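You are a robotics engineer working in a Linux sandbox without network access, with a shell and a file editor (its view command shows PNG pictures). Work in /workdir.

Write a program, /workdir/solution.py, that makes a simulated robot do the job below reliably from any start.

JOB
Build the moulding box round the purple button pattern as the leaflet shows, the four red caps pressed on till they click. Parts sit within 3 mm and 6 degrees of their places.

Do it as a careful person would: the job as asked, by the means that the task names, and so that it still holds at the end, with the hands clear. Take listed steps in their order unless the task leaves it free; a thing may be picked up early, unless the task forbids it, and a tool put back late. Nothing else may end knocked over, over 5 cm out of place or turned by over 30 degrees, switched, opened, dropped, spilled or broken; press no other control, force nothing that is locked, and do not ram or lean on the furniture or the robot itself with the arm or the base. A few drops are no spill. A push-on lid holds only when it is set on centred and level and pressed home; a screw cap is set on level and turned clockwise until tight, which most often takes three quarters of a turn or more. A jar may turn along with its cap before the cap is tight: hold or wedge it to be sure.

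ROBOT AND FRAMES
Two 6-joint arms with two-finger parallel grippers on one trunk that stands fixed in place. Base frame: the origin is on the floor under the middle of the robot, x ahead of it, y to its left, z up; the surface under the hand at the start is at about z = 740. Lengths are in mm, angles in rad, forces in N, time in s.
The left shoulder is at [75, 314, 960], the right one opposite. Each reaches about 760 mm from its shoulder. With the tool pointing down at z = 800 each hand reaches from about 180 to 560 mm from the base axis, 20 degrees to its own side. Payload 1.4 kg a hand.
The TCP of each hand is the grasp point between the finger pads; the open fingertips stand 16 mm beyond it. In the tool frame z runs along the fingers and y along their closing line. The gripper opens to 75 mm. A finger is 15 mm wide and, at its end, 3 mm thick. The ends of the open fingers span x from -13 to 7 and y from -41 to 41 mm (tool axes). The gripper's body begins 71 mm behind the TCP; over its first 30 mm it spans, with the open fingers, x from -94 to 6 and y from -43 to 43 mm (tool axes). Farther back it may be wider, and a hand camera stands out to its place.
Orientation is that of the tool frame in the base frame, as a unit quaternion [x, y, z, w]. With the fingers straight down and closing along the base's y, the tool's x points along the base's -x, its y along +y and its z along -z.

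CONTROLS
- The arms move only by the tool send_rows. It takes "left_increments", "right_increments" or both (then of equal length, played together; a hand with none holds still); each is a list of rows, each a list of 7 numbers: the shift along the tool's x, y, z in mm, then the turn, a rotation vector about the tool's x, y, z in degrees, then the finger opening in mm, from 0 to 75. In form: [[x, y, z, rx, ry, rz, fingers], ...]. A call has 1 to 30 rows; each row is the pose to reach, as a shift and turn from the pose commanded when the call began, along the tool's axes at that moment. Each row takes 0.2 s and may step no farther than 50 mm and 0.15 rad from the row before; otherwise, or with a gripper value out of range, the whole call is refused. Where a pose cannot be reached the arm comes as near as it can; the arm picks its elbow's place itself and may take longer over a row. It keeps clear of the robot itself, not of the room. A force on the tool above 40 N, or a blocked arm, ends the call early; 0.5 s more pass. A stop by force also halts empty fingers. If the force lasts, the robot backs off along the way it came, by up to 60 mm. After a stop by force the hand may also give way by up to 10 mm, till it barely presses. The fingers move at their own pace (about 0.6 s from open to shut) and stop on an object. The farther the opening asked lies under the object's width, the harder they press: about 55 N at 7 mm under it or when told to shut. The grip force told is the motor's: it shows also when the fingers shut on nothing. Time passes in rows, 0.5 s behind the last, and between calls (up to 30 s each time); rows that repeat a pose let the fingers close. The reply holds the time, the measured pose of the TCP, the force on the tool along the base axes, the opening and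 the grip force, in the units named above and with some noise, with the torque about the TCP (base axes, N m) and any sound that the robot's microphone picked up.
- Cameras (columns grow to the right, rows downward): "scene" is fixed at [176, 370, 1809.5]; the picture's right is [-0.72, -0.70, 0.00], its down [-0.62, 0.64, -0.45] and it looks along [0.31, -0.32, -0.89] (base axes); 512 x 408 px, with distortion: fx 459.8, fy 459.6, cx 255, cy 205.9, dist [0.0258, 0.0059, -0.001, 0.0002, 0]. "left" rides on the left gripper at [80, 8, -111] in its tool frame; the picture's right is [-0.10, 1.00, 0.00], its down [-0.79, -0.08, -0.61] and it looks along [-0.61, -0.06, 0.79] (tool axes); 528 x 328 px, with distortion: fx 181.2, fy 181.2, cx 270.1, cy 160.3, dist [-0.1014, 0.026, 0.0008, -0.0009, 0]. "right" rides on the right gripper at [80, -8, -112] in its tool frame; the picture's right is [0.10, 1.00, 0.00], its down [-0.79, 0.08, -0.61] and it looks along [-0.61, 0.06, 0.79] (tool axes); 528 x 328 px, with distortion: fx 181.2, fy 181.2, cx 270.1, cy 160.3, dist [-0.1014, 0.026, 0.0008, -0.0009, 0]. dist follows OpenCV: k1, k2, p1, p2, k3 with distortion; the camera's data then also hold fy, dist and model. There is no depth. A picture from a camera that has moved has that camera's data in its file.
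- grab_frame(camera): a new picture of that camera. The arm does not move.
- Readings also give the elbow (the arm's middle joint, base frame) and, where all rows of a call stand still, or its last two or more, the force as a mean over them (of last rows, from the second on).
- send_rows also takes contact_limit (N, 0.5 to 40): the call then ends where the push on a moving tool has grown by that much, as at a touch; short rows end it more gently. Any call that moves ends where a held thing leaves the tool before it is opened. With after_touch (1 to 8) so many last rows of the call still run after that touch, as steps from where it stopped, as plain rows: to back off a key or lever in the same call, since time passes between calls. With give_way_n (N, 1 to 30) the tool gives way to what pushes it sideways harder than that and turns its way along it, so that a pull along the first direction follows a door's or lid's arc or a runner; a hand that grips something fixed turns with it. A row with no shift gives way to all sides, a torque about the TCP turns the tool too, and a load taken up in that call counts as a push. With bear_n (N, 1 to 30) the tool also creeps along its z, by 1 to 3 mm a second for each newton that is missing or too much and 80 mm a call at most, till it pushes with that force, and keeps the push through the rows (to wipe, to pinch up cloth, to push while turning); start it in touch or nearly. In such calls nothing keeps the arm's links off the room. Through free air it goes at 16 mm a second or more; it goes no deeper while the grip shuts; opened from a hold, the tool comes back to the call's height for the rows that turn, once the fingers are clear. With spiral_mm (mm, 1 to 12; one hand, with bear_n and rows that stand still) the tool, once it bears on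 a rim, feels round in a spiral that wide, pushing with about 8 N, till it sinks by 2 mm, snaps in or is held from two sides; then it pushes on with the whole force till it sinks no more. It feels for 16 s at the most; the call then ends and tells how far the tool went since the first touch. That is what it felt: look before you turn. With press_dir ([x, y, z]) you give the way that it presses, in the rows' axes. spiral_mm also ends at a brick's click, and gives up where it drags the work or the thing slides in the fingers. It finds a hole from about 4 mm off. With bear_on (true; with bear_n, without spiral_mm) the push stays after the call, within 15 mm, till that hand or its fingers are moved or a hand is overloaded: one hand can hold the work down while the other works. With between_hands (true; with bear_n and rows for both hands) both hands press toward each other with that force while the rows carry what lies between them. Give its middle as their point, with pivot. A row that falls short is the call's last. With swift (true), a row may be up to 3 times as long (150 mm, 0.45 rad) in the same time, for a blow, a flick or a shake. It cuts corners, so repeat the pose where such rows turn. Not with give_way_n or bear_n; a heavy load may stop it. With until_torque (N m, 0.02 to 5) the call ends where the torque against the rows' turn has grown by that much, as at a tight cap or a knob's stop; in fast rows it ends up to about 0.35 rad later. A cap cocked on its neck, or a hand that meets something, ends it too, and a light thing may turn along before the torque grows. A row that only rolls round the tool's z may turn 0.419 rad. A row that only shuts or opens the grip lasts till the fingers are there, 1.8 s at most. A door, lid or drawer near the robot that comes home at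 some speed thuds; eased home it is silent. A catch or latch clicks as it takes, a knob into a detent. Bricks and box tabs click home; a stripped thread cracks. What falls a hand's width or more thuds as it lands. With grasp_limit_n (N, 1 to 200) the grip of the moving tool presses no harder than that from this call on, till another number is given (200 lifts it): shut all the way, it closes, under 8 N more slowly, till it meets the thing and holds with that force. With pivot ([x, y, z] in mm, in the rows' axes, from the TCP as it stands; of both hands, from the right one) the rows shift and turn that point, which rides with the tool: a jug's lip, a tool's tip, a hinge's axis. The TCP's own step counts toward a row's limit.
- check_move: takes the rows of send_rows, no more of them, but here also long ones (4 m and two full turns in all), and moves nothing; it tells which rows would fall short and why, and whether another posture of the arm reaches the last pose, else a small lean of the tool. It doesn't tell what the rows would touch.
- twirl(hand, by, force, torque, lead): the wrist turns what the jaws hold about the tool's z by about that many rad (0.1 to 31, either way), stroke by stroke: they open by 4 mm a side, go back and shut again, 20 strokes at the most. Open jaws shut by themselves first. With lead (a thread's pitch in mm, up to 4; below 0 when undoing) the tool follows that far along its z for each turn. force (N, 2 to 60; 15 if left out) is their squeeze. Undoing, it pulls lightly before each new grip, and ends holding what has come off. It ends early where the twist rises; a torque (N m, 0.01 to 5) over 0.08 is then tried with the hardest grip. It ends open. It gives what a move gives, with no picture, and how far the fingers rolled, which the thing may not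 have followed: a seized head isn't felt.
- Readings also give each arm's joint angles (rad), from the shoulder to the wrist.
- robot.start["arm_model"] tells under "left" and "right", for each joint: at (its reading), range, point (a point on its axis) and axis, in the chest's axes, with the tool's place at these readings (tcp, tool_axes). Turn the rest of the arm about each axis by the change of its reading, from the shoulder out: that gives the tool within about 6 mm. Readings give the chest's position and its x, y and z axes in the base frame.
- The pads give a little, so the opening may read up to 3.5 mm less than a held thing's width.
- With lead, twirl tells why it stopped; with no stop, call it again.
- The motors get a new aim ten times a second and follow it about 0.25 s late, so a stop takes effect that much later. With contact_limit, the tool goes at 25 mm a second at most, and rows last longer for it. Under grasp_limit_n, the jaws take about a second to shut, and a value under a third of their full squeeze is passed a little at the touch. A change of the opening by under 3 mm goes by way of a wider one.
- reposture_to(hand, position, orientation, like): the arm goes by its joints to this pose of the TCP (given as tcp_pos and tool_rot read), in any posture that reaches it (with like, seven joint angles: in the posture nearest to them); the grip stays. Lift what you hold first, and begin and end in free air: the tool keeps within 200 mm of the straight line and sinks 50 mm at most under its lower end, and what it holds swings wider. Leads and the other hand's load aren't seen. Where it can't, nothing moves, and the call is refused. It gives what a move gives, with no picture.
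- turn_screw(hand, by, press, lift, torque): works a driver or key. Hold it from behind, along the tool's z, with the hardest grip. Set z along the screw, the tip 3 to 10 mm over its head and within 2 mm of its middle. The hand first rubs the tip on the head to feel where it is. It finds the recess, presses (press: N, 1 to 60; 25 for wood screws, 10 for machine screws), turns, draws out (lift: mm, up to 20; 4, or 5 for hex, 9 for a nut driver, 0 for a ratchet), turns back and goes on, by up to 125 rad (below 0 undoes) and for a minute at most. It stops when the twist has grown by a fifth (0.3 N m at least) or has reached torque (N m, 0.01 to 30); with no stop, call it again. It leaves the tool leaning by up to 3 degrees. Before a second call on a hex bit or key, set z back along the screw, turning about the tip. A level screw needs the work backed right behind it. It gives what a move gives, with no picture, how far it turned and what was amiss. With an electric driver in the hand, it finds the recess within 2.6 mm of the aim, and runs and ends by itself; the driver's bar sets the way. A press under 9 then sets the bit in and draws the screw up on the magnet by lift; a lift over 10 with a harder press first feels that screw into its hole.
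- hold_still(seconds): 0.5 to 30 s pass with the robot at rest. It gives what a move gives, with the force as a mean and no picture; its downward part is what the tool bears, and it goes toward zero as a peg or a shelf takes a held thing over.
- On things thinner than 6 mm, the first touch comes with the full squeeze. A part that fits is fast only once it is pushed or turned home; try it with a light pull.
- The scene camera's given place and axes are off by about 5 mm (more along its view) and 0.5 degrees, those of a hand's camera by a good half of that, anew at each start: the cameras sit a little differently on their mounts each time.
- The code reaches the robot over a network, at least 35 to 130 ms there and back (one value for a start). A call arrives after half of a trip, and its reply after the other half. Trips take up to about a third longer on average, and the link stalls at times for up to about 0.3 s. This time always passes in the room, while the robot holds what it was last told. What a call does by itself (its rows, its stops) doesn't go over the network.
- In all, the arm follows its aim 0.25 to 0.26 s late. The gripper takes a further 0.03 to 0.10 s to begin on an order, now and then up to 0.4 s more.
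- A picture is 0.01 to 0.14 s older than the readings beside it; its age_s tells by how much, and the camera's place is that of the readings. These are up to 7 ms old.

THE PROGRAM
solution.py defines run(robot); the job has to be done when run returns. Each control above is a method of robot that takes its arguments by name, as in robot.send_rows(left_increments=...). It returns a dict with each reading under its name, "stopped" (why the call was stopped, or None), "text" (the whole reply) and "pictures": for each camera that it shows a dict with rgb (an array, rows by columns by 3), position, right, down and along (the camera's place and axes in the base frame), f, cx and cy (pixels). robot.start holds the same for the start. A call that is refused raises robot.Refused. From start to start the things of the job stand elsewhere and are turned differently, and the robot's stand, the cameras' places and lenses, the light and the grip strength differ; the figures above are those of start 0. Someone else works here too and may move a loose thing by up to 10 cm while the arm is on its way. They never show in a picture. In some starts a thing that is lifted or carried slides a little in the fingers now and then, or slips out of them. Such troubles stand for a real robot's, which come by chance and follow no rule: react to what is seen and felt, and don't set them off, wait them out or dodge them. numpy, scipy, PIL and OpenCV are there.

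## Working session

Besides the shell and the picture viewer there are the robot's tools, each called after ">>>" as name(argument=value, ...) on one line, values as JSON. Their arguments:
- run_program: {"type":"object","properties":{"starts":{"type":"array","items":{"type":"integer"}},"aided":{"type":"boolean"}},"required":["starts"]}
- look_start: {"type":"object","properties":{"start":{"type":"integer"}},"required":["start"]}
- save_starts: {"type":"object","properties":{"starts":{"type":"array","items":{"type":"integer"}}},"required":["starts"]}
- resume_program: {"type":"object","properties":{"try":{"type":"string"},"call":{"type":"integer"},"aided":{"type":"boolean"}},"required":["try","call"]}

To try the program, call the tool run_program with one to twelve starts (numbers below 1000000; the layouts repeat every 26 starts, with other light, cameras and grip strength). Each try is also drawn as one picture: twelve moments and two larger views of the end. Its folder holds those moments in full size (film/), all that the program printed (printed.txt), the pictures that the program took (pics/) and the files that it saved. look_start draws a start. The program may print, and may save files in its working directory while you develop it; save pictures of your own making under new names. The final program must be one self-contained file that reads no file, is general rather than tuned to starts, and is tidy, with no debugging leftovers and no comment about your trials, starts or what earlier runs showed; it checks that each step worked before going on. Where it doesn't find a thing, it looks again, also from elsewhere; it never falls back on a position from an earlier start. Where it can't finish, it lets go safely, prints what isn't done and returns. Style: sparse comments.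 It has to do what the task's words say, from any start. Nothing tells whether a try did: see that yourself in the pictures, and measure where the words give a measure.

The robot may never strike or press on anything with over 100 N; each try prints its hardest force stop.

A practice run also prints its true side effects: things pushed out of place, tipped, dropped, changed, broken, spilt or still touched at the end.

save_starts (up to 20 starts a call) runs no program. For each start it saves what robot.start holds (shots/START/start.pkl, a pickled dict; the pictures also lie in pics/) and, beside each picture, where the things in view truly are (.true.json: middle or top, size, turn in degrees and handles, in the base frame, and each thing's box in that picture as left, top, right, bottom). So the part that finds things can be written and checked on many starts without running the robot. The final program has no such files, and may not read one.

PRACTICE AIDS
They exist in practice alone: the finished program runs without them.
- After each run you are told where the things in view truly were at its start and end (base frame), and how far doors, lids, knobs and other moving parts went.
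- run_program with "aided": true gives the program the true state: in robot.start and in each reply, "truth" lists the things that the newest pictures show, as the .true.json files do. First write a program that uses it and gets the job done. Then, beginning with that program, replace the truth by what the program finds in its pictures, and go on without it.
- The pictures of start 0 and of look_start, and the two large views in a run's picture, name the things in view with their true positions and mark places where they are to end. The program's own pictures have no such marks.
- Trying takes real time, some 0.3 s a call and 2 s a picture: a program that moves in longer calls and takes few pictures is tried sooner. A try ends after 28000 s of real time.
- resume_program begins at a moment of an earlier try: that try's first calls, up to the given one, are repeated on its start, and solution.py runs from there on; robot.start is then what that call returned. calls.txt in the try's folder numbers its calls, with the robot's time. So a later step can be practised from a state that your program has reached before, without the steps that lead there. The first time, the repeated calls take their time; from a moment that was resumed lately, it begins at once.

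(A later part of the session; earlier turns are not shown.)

>>> run_program(starts=[175,176,177,178,179,180,181,200,191,183], aided=true)

```text
start 175: the program ran to its end; ended at 980 s after 749 calls; force stops 0; side effects: none; picture: runs/037_start175/film.png
truly, at the start (base frame, mm): purple button pattern middle [420.0, -5.0, 758.0], turned -148.0 degrees; green locating cone middle [508.0, 303.0, 759.0], turned -106.0 degrees; notched mould wall middle [595.0, 325.0, 773.0], turned -90.0 degrees; short mould wall middle [475.0, 325.0, 773.0], turned -90.0 degrees; green locating cone middle [417.0, 301.0, 759.0], turned -164.0 degrees; notched mould wall middle [655.0, 325.0, 773.0], turned -90.0 degrees; short mould wall middle [535.0, 325.0, 773.0], turned -90.0 degrees; grey sprue bridge middle [689.0, -250.0, 757.0], turned 157.0 degrees; yellow sprue pin middle [667.0, -93.0, 784.0], turned -173.0 degrees; red post cap middle [546.0, -169.0, 756.0], turned -127.0 degrees; red post cap middle [506.0, -59.0, 756.0], turned 63.0 degrees; red post cap middle [461.0, -263.0, 756.0], turned 26.0 degrees; red post cap middle [357.0, -139.0, 753.0], turned 5.0 degrees
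truly, at the end (base frame, mm): purple button pattern middle [565.0, 80.0, 773.0], turned -90.0 degrees; green locating cone middle [565.0, 26.0, 779.0], turned -131.0 degrees; notched mould wall middle [617.0, 81.0, 793.0], turned -90.0 degrees; short mould wall middle [565.0, 12.0, 793.0], turned 0.0 degrees; green locating cone middle [565.0, 133.0, 779.0], turned -172.0 degrees; notched mould wall middle [514.0, 80.0, 793.0], turned -90.0 degrees; short mould wall middle [565.0, 148.0, 793.0], turned -180.0 degrees; grey sprue bridge middle [566.0, 81.0, 815.0], turned 90.0 degrees; yellow sprue pin middle [565.0, 80.0, 815.0], turned -149.0 degrees; red post cap middle [513.0, 148.0, 824.0], turned -101.0 degrees; red post cap middle [618.0, 12.0, 824.0], turned 28.0 degrees; red post cap middle [514.0, 12.0, 824.0], turned -36.0 degrees; red post cap middle [617.0, 148.0, 824.0], turned 157.0 degrees
The moulding box is built.
cpu 73 calls 749

start 176: the program ran to its end; ended at 725 s after 512 calls; force stops 0; side effects: none; picture: runs/037_start176/film.png
truly, at the start (base frame, mm): purple button pattern middle [346.0, 66.0, 758.0], turned -63.0 degrees; green locating cone middle [361.0, 295.0, 759.0], turned 103.0 degrees; notched mould wall middle [545.0, 225.0, 773.0], turned -90.0 degrees; short mould wall middle [425.0, 225.0, 773.0], turned -90.0 degrees; green locating cone middle [618.0, -252.0, 759.0], turned 124.0 degrees; notched mould wall middle [605.0, 225.0, 773.0], turned -90.0 degrees; short mould wall middle [485.0, 225.0, 773.0], turned -90.0 degrees; grey sprue bridge middle [633.0, -331.0, 759.0], turned 117.0 degrees; yellow sprue pin middle [466.0, -387.0, 784.0], turned 1.0 degrees; red post cap middle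 [591.0, -184.0, 756.0], turned 129.0 degrees; red post cap middle [305.0, -158.0, 752.0], turned -56.0 degrees; red post cap middle [306.0, -240.0, 752.0], turned 59.0 degrees; red post cap middle [434.0, -153.0, 756.0], turned 10.0 degrees
truly, at the end (base frame, mm): purple button pattern middle [516.0, -20.0, 773.0], turned -90.0 degrees; green locating cone middle [515.0, 34.0, 779.0], turned 159.0 degrees; notched mould wall middle [567.0, -20.0, 793.0], turned -90.0 degrees; short mould wall middle [515.0, -87.0, 793.0], turned 0.0 degrees; green locating cone middle [515.0, -72.0, 779.0], turned -163.0 degrees; notched mould wall middle [463.0, -20.0, 793.0], turned -90.0 degrees; short mould wall middle [515.0, 49.0, 793.0], turned 0.0 degrees; grey sprue bridge middle [515.0, -20.0, 815.0], turned 90.0 degrees; yellow sprue pin middle [515.0, -20.0, 815.0], turned -31.0 degrees; red post cap middle [463.0, 49.0, 824.0], turned 152.0 degrees; red post cap middle [567.0, 49.0, 824.0], turned 81.0 degrees; red post cap middle [463.0, -87.0, 824.0], turned 1.0 degrees; red post cap middle [567.0, -87.0, 824.0], turned -90.0 degrees
The moulding box is built.
cpu 52 calls 512

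start 177: the program ran to its end; ended at 726 s after 539 calls; force stops 0; side effects: none; picture: runs/037_start177/film.png
truly, at the start (base frame, mm): purple button pattern middle [412.0, -203.0, 758.0], turned -78.0 degrees; green locating cone middle [383.0, 247.0, 759.0], turned -118.0 degrees; notched mould wall middle [595.0, 325.0, 773.0], turned -90.0 degrees; short mould wall middle [475.0, 325.0, 773.0], turned -90.0 degrees; green locating cone middle [565.0, 223.0, 759.0], turned -101.0 degrees; notched mould wall middle [655.0, 325.0, 773.0], turned -90.0 degrees; short mould wall middle [535.0, 325.0, 773.0], turned -90.0 degrees; grey sprue bridge middle [526.0, -283.0, 755.0], turned -173.0 degrees; yellow sprue pin middle [449.0, -280.0, 784.0], turned -69.0 degrees; red post cap middle [648.0, -192.0, 756.0], turned 147.0 degrees; red post cap middle [590.0, -299.0, 752.0], turned 21.0 degrees; red post cap middle [356.0, 173.0, 752.0], turned 71.0 degrees; red post cap middle [537.0, -132.0, 756.0], turned -76.0 degrees; slotted mould base middle [565.0, 80.0, 786.0], turned -90.0 degrees; mould work board middle [630.0, 80.0, 757.0], turned -90.0 degrees
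truly, at the end (base frame, mm): purple button pattern middle [565.0, 80.0, 773.0], turned -90.0 degrees; green locating cone middle [565.0, 133.0, 779.0], turned 3.0 degrees; notched mould wall middle [617.0, 80.0, 793.0], turned -90.0 degrees; short mould wall middle [565.0, 12.0, 793.0], turned -180.0 degrees; green locating cone middle [565.0, 27.0, 779.0], turned -100.0 degrees; notched mould wall middle [513.0, 80.0, 793.0], turned -90.0 degrees; short mould wall middle [564.0, 148.0, 793.0], turned -180.0 degrees; grey sprue bridge middle [564.0, 81.0, 815.0], turned -90.0 degrees; yellow sprue pin middle [564.0, 80.0, 815.0], turned -23.0 degrees; red post cap middle [513.0, 12.0, 824.0], turned 139.0 degrees; red post cap middle [617.0, 12.0, 824.0], turned 122.0 degrees; red post cap middle [617.0, 148.0, 824.0], turned -171.0 degrees; red post cap middle [513.0, 148.0, 824.0], turned -28.0 degrees
The moulding box is built.
cpu 55 calls 539

start 178: the program ran to its end; ended at 770 s after 339 calls; force stops 0; side effects: none; picture: runs/037_start178/film.png
truly, at the start (base frame, mm): purple button pattern middle [414.0, 273.0, 758.0], turned -8.0 degrees; green locating cone middle [622.0, 375.0, 759.0], turned 22.0 degrees; notched mould wall middle [595.0, 375.0, 773.0], turned -90.0 degrees; short mould wall middle [475.0, 375.0, 773.0], turned -90.0 degrees; green locating cone middle [425.0, -287.0, 748.0], turned 166.0 degrees; notched mould wall middle [655.0, 375.0, 773.0], turned -90.0 degrees; short mould wall middle [535.0, 375.0, 773.0], turned -90.0 degrees; grey sprue bridge middle [564.0, -68.0, 759.0], turned 163.0 degrees; yellow sprue pin middle [376.0, -194.0, 784.0], turned 76.0 degrees; red post cap middle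 [463.0, -95.0, 756.0], turned -95.0 degrees; red post cap middle [670.0, -207.0, 756.0], turned -110.0 degrees; red post cap middle [416.0, -2.0, 756.0], turned 155.0 degrees; red post cap middle [456.0, -195.0, 756.0], turned -136.0 degrees; slotted mould base middle [565.0, 130.0, 786.0], turned -90.0 degrees; mould work board middle [630.0, 130.0, 757.0], turned -90.0 degrees
truly, at the end (base frame, mm): purple button pattern middle [564.0, 131.0, 773.0], turned -90.0 degrees; green locating cone middle [622.0, 375.0, 759.0], turned 22.0 degrees; notched mould wall middle [595.0, 375.0, 773.0], turned -90.0 degrees; short mould wall middle [475.0, 375.0, 773.0], turned -90.0 degrees; green locating cone middle [565.0, 184.0, 779.0], turned -119.0 degrees; notched mould wall middle [655.0, 375.0, 773.0], turned -90.0 degrees; short mould wall middle [535.0, 375.0, 773.0], turned -90.0 degrees; grey sprue bridge middle [564.0, -68.0, 759.0], turned 163.0 degrees; yellow sprue pin middle [376.0, -194.0, 784.0], turned 76.0 degrees; red post cap middle [463.0, -95.0, 756.0], turned -95.0 degrees; red post cap middle [670.0, -207.0, 756.0], turned -110.0 degrees; red post cap middle [416.0, -2.0, 756.0], turned 155.0 degrees; red post cap middle [456.0, -195.0, 756.0], turned -135.0 degrees
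Stopped: the cone would not go into its place
Not done: cone, notched wall, notched wall, short wall, short wall, cap, cap, cap, cap, bridge, pin
cpu 225 calls 339

start 179: the program ran to its end; ended at 830 s after 605 calls; force stops 0; side effects: none; picture: runs/037_start179/film.png
truly, at the start (base frame, mm): purple button pattern middle [385.0, -32.0, 758.0], turned -135.0 degrees; green locating cone middle [505.0, 219.0, 759.0], turned 126.0 degrees; notched mould wall middle [595.0, 225.0, 773.0], turned -90.0 degrees; short mould wall middle [475.0, 225.0, 773.0], turned -90.0 degrees; green locating cone middle [577.0, -152.0, 759.0], turned -17.0 degrees; notched mould wall middle [655.0, 225.0, 773.0], turned -90.0 degrees; short mould wall middle [535.0, 225.0, 773.0], turned -90.0 degrees; grey sprue bridge middle [501.0, -313.0, 759.0], turned -106.0 degrees; yellow sprue pin middle [451.0, -151.0, 784.0], turned -178.0 degrees; red post cap middle [559.0, -194.0, 756.0], turned -102.0 degrees; red post cap middle [608.0, -380.0, 756.0], turned 91.0 degrees; red post cap middle [463.0, -203.0, 756.0], turned 2.0 degrees; red post cap middle [415.0, -423.0, 747.0], turned -53.0 degrees; slotted mould base middle [565.0, -20.0, 786.0], turned -90.0 degrees; mould work board middle [630.0, -20.0, 757.0], turned -90.0 degrees
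truly, at the end (base frame, mm): purple button pattern middle [565.0, -19.0, 773.0], turned -90.0 degrees; green locating cone middle [565.0, -73.0, 779.0], turned 86.0 degrees; notched mould wall middle [617.0, -20.0, 793.0], turned -90.0 degrees; short mould wall middle [564.0, -87.0, 793.0], turned 0.0 degrees; notched mould wall middle [513.0, -20.0, 793.0], turned -90.0 degrees; short mould wall middle [565.0, 49.0, 793.0], turned 0.0 degrees; grey sprue bridge middle [566.0, -20.0, 815.0], turned -90.0 degrees; yellow sprue pin middle [566.0, -19.0, 815.0], turned 173.0 degrees; red post cap middle [617.0, -87.0, 824.0], turned -94.0 degrees; red post cap middle [617.0, 49.0, 824.0], turned 129.0 degrees; red post cap middle [513.0, -87.0, 824.0], turned -23.0 degrees; red post cap middle [513.0, 49.0, 824.0], turned 55.0 degrees
The moulding box is built.
cpu 65 calls 605

start 180: the program ran to its end; ended at 723 s after 547 calls; force stops 0; side effects: none; picture: runs/037_start180/film.png
truly, at the start (base frame, mm): purple button pattern middle [416.0, 28.0, 758.0], turned 52.0 degrees; green locating cone middle [430.0, 184.0, 759.0], turned -20.0 degrees; notched mould wall middle [595.0, 225.0, 773.0], turned -90.0 degrees; short mould wall middle [475.0, 225.0, 773.0], turned -90.0 degrees; green locating cone middle [569.0, -220.0, 759.0], turned -18.0 degrees; notched mould wall middle [655.0, 225.0, 773.0], turned -90.0 degrees; short mould wall middle [535.0, 225.0, 773.0], turned -90.0 degrees; grey sprue bridge middle [619.0, -405.0, 755.0], turned -13.0 degrees; yellow sprue pin middle [411.0, -96.0, 784.0], turned -176.0 degrees; red post cap middle [535.0, -287.0, 756.0], turned 5.0 degrees; red post cap middle [506.0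, -366.0, 756.0], turned -161.0 degrees; red post cap middle [528.0, -238.0, 756.0], turned 21.0 degrees; red post cap middle [436.0, -296.0, 756.0], turned 1.0 degrees
truly, at the end (base frame, mm): purple button pattern middle [565.0, -19.0, 773.0], turned -90.0 degrees; notched mould wall middle [617.0, -20.0, 793.0], turned -90.0 degrees; short mould wall middle [565.0, -87.0, 793.0], turned 0.0 degrees; green locating cone middle [565.0, -73.0, 779.0], turned 135.0 degrees; notched mould wall middle [513.0, -20.0, 793.0], turned -90.0 degrees; short mould wall middle [566.0, 49.0, 793.0], turned 0.0 degrees; grey sprue bridge middle [565.0, -19.0, 815.0], turned -90.0 degrees; yellow sprue pin middle [565.0, -19.0, 815.0], turned 135.0 degrees; red post cap middle [513.0, 49.0, 824.0], turned -23.0 degrees; red post cap middle [617.0, 49.0, 824.0], turned -88.0 degrees; red post cap middle [513.0, -87.0, 824.0], turned -123.0 degrees; red post cap middle [617.0, -87.0, 824.0], turned -58.0 degrees
The moulding box is built.
cpu 54 calls 547

start 181: the program ran to its end; ended at 945 s after 679 calls; force stops 0; side effects: none; picture: runs/037_start181/film.png
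truly, at the start (base frame, mm): purple button pattern middle [405.0, 136.0, 758.0], turned -15.0 degrees; green locating cone middle [444.0, -182.0, 759.0], turned -35.0 degrees; notched mould wall middle [595.0, 225.0, 773.0], turned -90.0 degrees; short mould wall middle [475.0, 225.0, 773.0], turned -90.0 degrees; green locating cone middle [556.0, 123.0, 759.0], turned 169.0 degrees; notched mould wall middle [655.0, 225.0, 773.0], turned -90.0 degrees; short mould wall middle [535.0, 225.0, 773.0], turned -90.0 degrees; grey sprue bridge middle [703.0, -344.0, 757.0], turned -172.0 degrees; yellow sprue pin middle [390.0, -303.0, 784.0], turned -100.0 degrees; red post cap middle [514.0, -371.0, 756.0], turned 102.0 degrees; red post cap middle [629.0, -264.0, 756.0], turned 67.0 degrees; red post cap middle [636.0, -387.0, 756.0], turned -171.0 degrees; red post cap middle [443.0, -267.0, 756.0], turned 47.0 degrees; slotted mould base middle [565.0, -20.0, 786.0], turned -90.0 degrees; mould work board middle [630.0, -20.0, 757.0], turned -90.0 degrees
truly, at the end (base frame, mm): purple button pattern middle [565.0, -19.0, 773.0], turned -90.0 degrees; green locating cone middle [565.0, -72.0, 779.0], turned 138.0 degrees; notched mould wall middle [617.0, -20.0, 793.0], turned -90.0 degrees; short mould wall middle [566.0, -87.0, 793.0], turned 0.0 degrees; green locating cone middle [565.0, 34.0, 779.0], turned 116.0 degrees; notched mould wall middle [513.0, -20.0, 793.0], turned -90.0 degrees; short mould wall middle [565.0, 49.0, 793.0], turned 0.0 degrees; grey sprue bridge middle [565.0, -19.0, 815.0], turned -90.0 degrees; yellow sprue pin middle [565.0, -19.0, 815.0], turned -66.0 degrees; red post cap middle [617.0, -87.0, 824.0], turned 28.0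 degrees; red post cap middle [513.0, 49.0, 824.0], turned 131.0 degrees; red post cap middle [617.0, 49.0, 824.0], turned 176.0 degrees; red post cap middle [513.0, -87.0, 824.0], turned 37.0 degrees
The moulding box is built.
cpu 71 calls 679

start 200: the program ran to its end; ended at 931 s after 650 calls; force stops 0; side effects: none; picture: runs/037_start200/film.png
truly, at the start (base frame, mm): purple button pattern middle [452.0, 155.0, 758.0], turned 18.0 degrees; green locating cone middle [512.0, 245.0, 759.0], turned -9.0 degrees; notched mould wall middle [645.0, 175.0, 773.0], turned -90.0 degrees; short mould wall middle [525.0, 175.0, 773.0], turned -90.0 degrees; green locating cone middle [504.0, -63.0, 759.0], turned -115.0 degrees; notched mould wall middle [705.0, 175.0, 773.0], turned -90.0 degrees; short mould wall middle [585.0, 175.0, 773.0], turned -90.0 degrees; grey sprue bridge middle [703.0, -460.0, 755.0], turned 21.0 degrees; yellow sprue pin middle [492.0, -310.0, 784.0], turned 57.0 degrees; red post cap middle [551.0, -378.0, 756.0], turned 6.0 degrees; red post cap middle [537.0, -212.0, 756.0], turned -167.0 degrees; red post cap middle [702.0, -318.0, 756.0], turned -40.0 degrees; red post cap middle [409.0, -245.0, 753.0], turned 8.0 degrees
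truly, at the end (base frame, mm): purple button pattern middle [615.0, -70.0, 773.0], turned -90.0 degrees; green locating cone middle [615.0, -124.0, 779.0], turned 78.0 degrees; notched mould wall middle [667.0, -70.0, 793.0], turned -90.0 degrees; short mould wall middle [615.0, -138.0, 793.0], turned -180.0 degrees; notched mould wall middle [563.0, -70.0, 793.0], turned -90.0 degrees; short mould wall middle [615.0, -1.0, 793.0], turned 0.0 degrees; grey sprue bridge middle [615.0, -70.0, 815.0], turned 90.0 degrees; yellow sprue pin middle [615.0, -70.0, 816.0], turned 65.0 degrees; red post cap middle [667.0, -2.0, 824.0], turned -25.0 degrees; red post cap middle [667.0, -138.0, 824.0], turned 112.0 degrees; red post cap middle [563.0, -2.0, 824.0], turned -38.0 degrees; red post cap middle [563.0, -138.0, 824.0], turned -74.0 degrees
The moulding box is built.
cpu 73 calls 650

start 191: the program ran to its end; ended at 757 s after 549 calls; force stops 0; side effects: none; picture: runs/037_start191/film.png
truly, at the start (base frame, mm): purple button pattern middle [411.0, -294.0, 758.0], turned 154.0 degrees; green locating cone middle [580.0, 125.0, 759.0], turned 144.0 degrees; notched mould wall middle [595.0, 225.0, 773.0], turned -90.0 degrees; short mould wall middle [475.0, 225.0, 773.0], turned -90.0 degrees; green locating cone middle [462.0, -356.0, 759.0], turned 2.0 degrees; notched mould wall middle [655.0, 225.0, 773.0], turned -90.0 degrees; short mould wall middle [535.0, 225.0, 773.0], turned -90.0 degrees; grey sprue bridge middle [658.0, -356.0, 756.0], turned -175.0 degrees; yellow sprue pin middle [651.0, -191.0, 784.0], turned -64.0 degrees; red post cap middle [570.0, -252.0, 756.0], turned -55.0 degrees; red post cap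 middle [509.0, -382.0, 756.0], turned 144.0 degrees; red post cap middle [561.0, -201.0, 756.0], turned 161.0 degrees; red post cap middle [575.0, -353.0, 756.0], turned 169.0 degrees
truly, at the end (base frame, mm): purple button pattern middle [565.0, -20.0, 773.0], turned -90.0 degrees; green locating cone middle [565.0, 34.0, 779.0], turned 112.0 degrees; notched mould wall middle [617.0, -20.0, 793.0], turned -90.0 degrees; short mould wall middle [565.0, -88.0, 793.0], turned 0.0 degrees; green locating cone middle [565.0, -73.0, 779.0], turned 25.0 degrees; notched mould wall middle [513.0, -20.0, 793.0], turned -90.0 degrees; short mould wall middle [565.0, 49.0, 793.0], turned 0.0 degrees; grey sprue bridge middle [565.0, -20.0, 815.0], turned -90.0 degrees; yellow sprue pin middle [565.0, -21.0, 815.0], turned -66.0 degrees; red post cap middle [513.0, 48.0, 824.0], turned -12.0 degrees; red post cap middle [513.0, -88.0, 824.0], turned -1.0 degrees; red post cap middle [617.0, 48.0, 824.0], turned -142.0 degrees; red post cap middle [617.0, -88.0, 824.0], turned 132.0 degrees
The moulding box is built.
cpu 54 calls 549

start 183: the program ran to its end; ended at 818 s after 634 calls; force stops 0; side effects: none; picture: runs/037_start183/film.png
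truly, at the start (base frame, mm): purple button pattern middle [439.0, 219.0, 758.0], turned -3.0 degrees; green locating cone middle [487.0, -52.0, 759.0], turned -178.0 degrees; notched mould wall middle [645.0, 325.0, 773.0], turned -90.0 degrees; short mould wall middle [525.0, 325.0, 773.0], turned -90.0 degrees; green locating cone middle [460.0, -266.0, 759.0], turned 65.0 degrees; notched mould wall middle [705.0, 325.0, 773.0], turned -90.0 degrees; short mould wall middle [585.0, 325.0, 773.0], turned -90.0 degrees; grey sprue bridge middle [660.0, -293.0, 756.0], turned -115.0 degrees; yellow sprue pin middle [473.0, 115.0, 784.0], turned -47.0 degrees; red post cap middle [423.0, -137.0, 756.0], turned -174.0 degrees; red post cap middle [554.0, -78.0, 756.0], turned 75.0 degrees; red post cap middle [614.0, -186.0, 756.0], turned -90.0 degrees; red post cap middle [511.0, -279.0, 756.0], turned 93.0 degrees
truly, at the end (base frame, mm): purple button pattern middle [614.0, 80.0, 773.0], turned -90.0 degrees; notched mould wall middle [666.0, 80.0, 793.0], turned -90.0 degrees; short mould wall middle [614.0, 12.0, 793.0], turned -180.0 degrees; green locating cone middle [615.0, 26.0, 779.0], turned -155.0 degrees; notched mould wall middle [562.0, 80.0, 793.0], turned -90.0 degrees; short mould wall middle [615.0, 148.0, 793.0], turned 180.0 degrees; grey sprue bridge middle [614.0, 80.0, 815.0], turned -90.0 degrees; yellow sprue pin middle [614.0, 79.0, 816.0], turned -75.0 degrees; red post cap middle [667.0, 148.0, 824.0], turned -86.0 degrees; red post cap middle [666.0, 12.0, 824.0], turned 97.0 degrees; red post cap middle [562.0, 12.0, 824.0], turned -86.0 degrees; red post cap middle [563.0, 148.0, 824.0], turned 161.0 degrees
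The moulding box is built.
cpu 72 calls 634
```

```bash
cd /workdir; grep -vE "^ *[0-9.]+ +[0-9]* *(look|gauge|  identify)" runs/037_start178/trace.txt | grep -E "=====|FETCH|NO ROUTE|SHOVE|STUDY|found|gone|DELIVER|CHECK|shut" | cut -c1-200 | head -120; ls runs | grep -E "start(22|48|74|100|126|152|178)$"
```

```text
[35 54s] found cone [-140.3  -416.86   -0.58] 90.00
[35 54s] found cone [ 56.62 245.04  10.01] 0.00
[35 54s] found cap [-148.47 -131.92    7.01] 0.00
[35 54s] found cap [-101.14 -225.27    7.01] 0.00
[35 54s] found cap [-107.98 -325.62    7.01] 0.00
[35 54s] found cap [ 106.24 -337.29    7.01] 0.00
[35 54s] found bridge [   0.97 -196.09   12.01] 0.00
[35 54s] found pattern [-150.43  143.09    8.01] 0.00
[35 54s] found pin [-188.95 -323.54   52.01] 0.00
[35 54s] ===== pattern
[35 54s] FETCH pattern left 0.30 [-150.75  143.09    8.06] lean 23.93 opening 72 rise 22.14
[45 72s] shut 0.20 52.90 54
[48 74s] DELIVER True [-0.    0.   17.18] tilt 4.00 lean 24.76 depth 4.66
[67 98s] CHECK pattern 1.00 1.00 99 [ 0.58 -0.55  0.39] [-0.55  0.21 -0.55  0.36  0.07 -0.12] [2.12 2.   2.  ]
[67 98s] ===== cone
[67 98s] STUDY cone [ 56.7  244.94  10.02]
[74 118s] FETCH cone left 2.00 [ 56.7  244.94  10.02] lean 24.00 opening 23 rise 24.97
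[77 130s] STUDY cone [ 56.7  244.94  10.02]
[83 145s] FETCH cone left 2.00 [ 56.7  244.94  10.02] lean 24.00 opening 23 rise 24.97
[86 156s] STUDY cone [ 56.7  244.94  10.02]
[92 172s] FETCH cone left 2.00 [ 56.7  244.94  10.02] lean 24.00 opening 23 rise 24.97
[95 184s] STUDY cone [ 56.7  244.94  10.02]
[101 200s] FETCH cone left 2.00 [ 56.7  244.94  10.02] lean 24.00 opening 23 rise 24.97
[104 212s] STUDY cone [ 56.7  244.94  10.02]
[110 228s] FETCH cone left 2.00 [ 56.7  244.94  10.02] lean 24.00 opening 23 rise 24.97
[113 241s] STUDY cone [ 56.7  244.94  10.02]
[119 257s] FETCH cone left 2.00 [ 56.7  244.94  10.02] lean 24.00 opening 23 rise 24.97
[122 270s] STUDY cone [ 56.7  244.94  10.02]
[128 288s] FETCH cone left 2.00 [ 56.7  244.94  10.02] lean 24.00 opening 23 rise 24.97
[131 301s] STUDY cone [ 56.7  244.94  10.02]
[137 318s] FETCH cone left 2.00 [ 56.7  244.94  10.02] lean 24.00 opening 23 rise 24.97
[140 332s] STUDY cone [-140.09 -416.61   -1.55]
[149 359s] FETCH cone right 2.00 [-140.83 -416.94   -0.11] lean 30.80 opening 23 rise 27.57
[178 406s] shut 2.00 14.60 16
[181 408s] DELIVER False [-170.     80.      1.92] tilt 14.00 lean 47.19 depth 0
[193 425s] FETCH cone left 0.30 [-171.51   79.08    9.98] lean 11.99 opening 34 rise 28.31
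[206 452s] shut 0.73 14.90 16
[209 454s] DELIVER True [ 0. 54. 20.] tilt 0.00 lean 11.65 depth 6.80
[228 476s] CHECK cone 1.00 1.00 29 [ 0.31 -0.65  0.58] [-0.31 -0.   -0.65  0.2  -0.54 -0.05] [2.12 2.   2.  ]
[228 476s] ===== cone
[228 476s] STUDY cone [ 56.7  244.94  10.02]
[235 493s] FETCH cone left 2.00 [ 56.7  244.94  10.02] lean 24.00 opening 23 rise 24.97
[238 502s] STUDY cone [ 56.7  244.94  10.02]
[244 514s] FETCH cone left 2.00 [ 56.7  244.94  10.02] lean 24.00 opening 23 rise 24.97
[247 523s] STUDY cone [ 56.7  244.94  10.02]
[253 536s] FETCH cone left 2.00 [ 56.7  244.94  10.02] lean 24.00 opening 23 rise 24.97
[256 545s] STUDY cone [ 56.7  244.94  10.02]
[262 559s] FETCH cone left 2.00 [ 56.7  244.94  10.02] lean 24.00 opening 23 rise 24.97
[265 569s] STUDY cone [ 56.7  244.94  10.02]
[271 582s] FETCH cone left 2.00 [ 56.7  244.94  10.02] lean 24.00 opening 23 rise 24.97
[274 592s] STUDY cone [ 56.7  244.94  10.02]
[280 607s] FETCH cone left 2.00 [ 56.7  244.94  10.02] lean 24.00 opening 23 rise 24.97
[283 616s] STUDY cone [ 56.7  244.94  10.02]
[289 631s] FETCH cone left 2.00 [ 56.7  244.94  10.02] lean 24.00 opening 23 rise 24.97
[292 641s] STUDY cone [ 56.7  244.94  10.02]
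[298 654s] FETCH cone left 2.00 [ 56.7  244.94  10.02] lean 24.00 opening 23 rise 24.97
[301 665s] STUDY cone [ 56.7  244.94  10.02]
[307 679s] FETCH cone left 2.00 [ 56.7  244.94  10.02] lean 24.00 opening 23 rise 24.97
[310 689s] STUDY cone [ 56.7  244.94  10.02]
[316 703s] FETCH cone left 2.00 [ 56.7  244.94  10.02] lean 24.00 opening 23 rise 24.97
[319 713s] STUDY cone [ 56.7  244.94  10.02]
[325 727s] FETCH cone left 2.00 [ 56.7  244.94  10.02] lean 24.00 opening 23 rise 24.97
[328 738s] STUDY cone [ 56.7  244.94  10.02]
[334 752s] FETCH cone left 2.00 [ 56.7  244.94  10.02] lean 24.00 opening 23 rise 24.97
018_start22
019_start48
021_start74
037_start178
```

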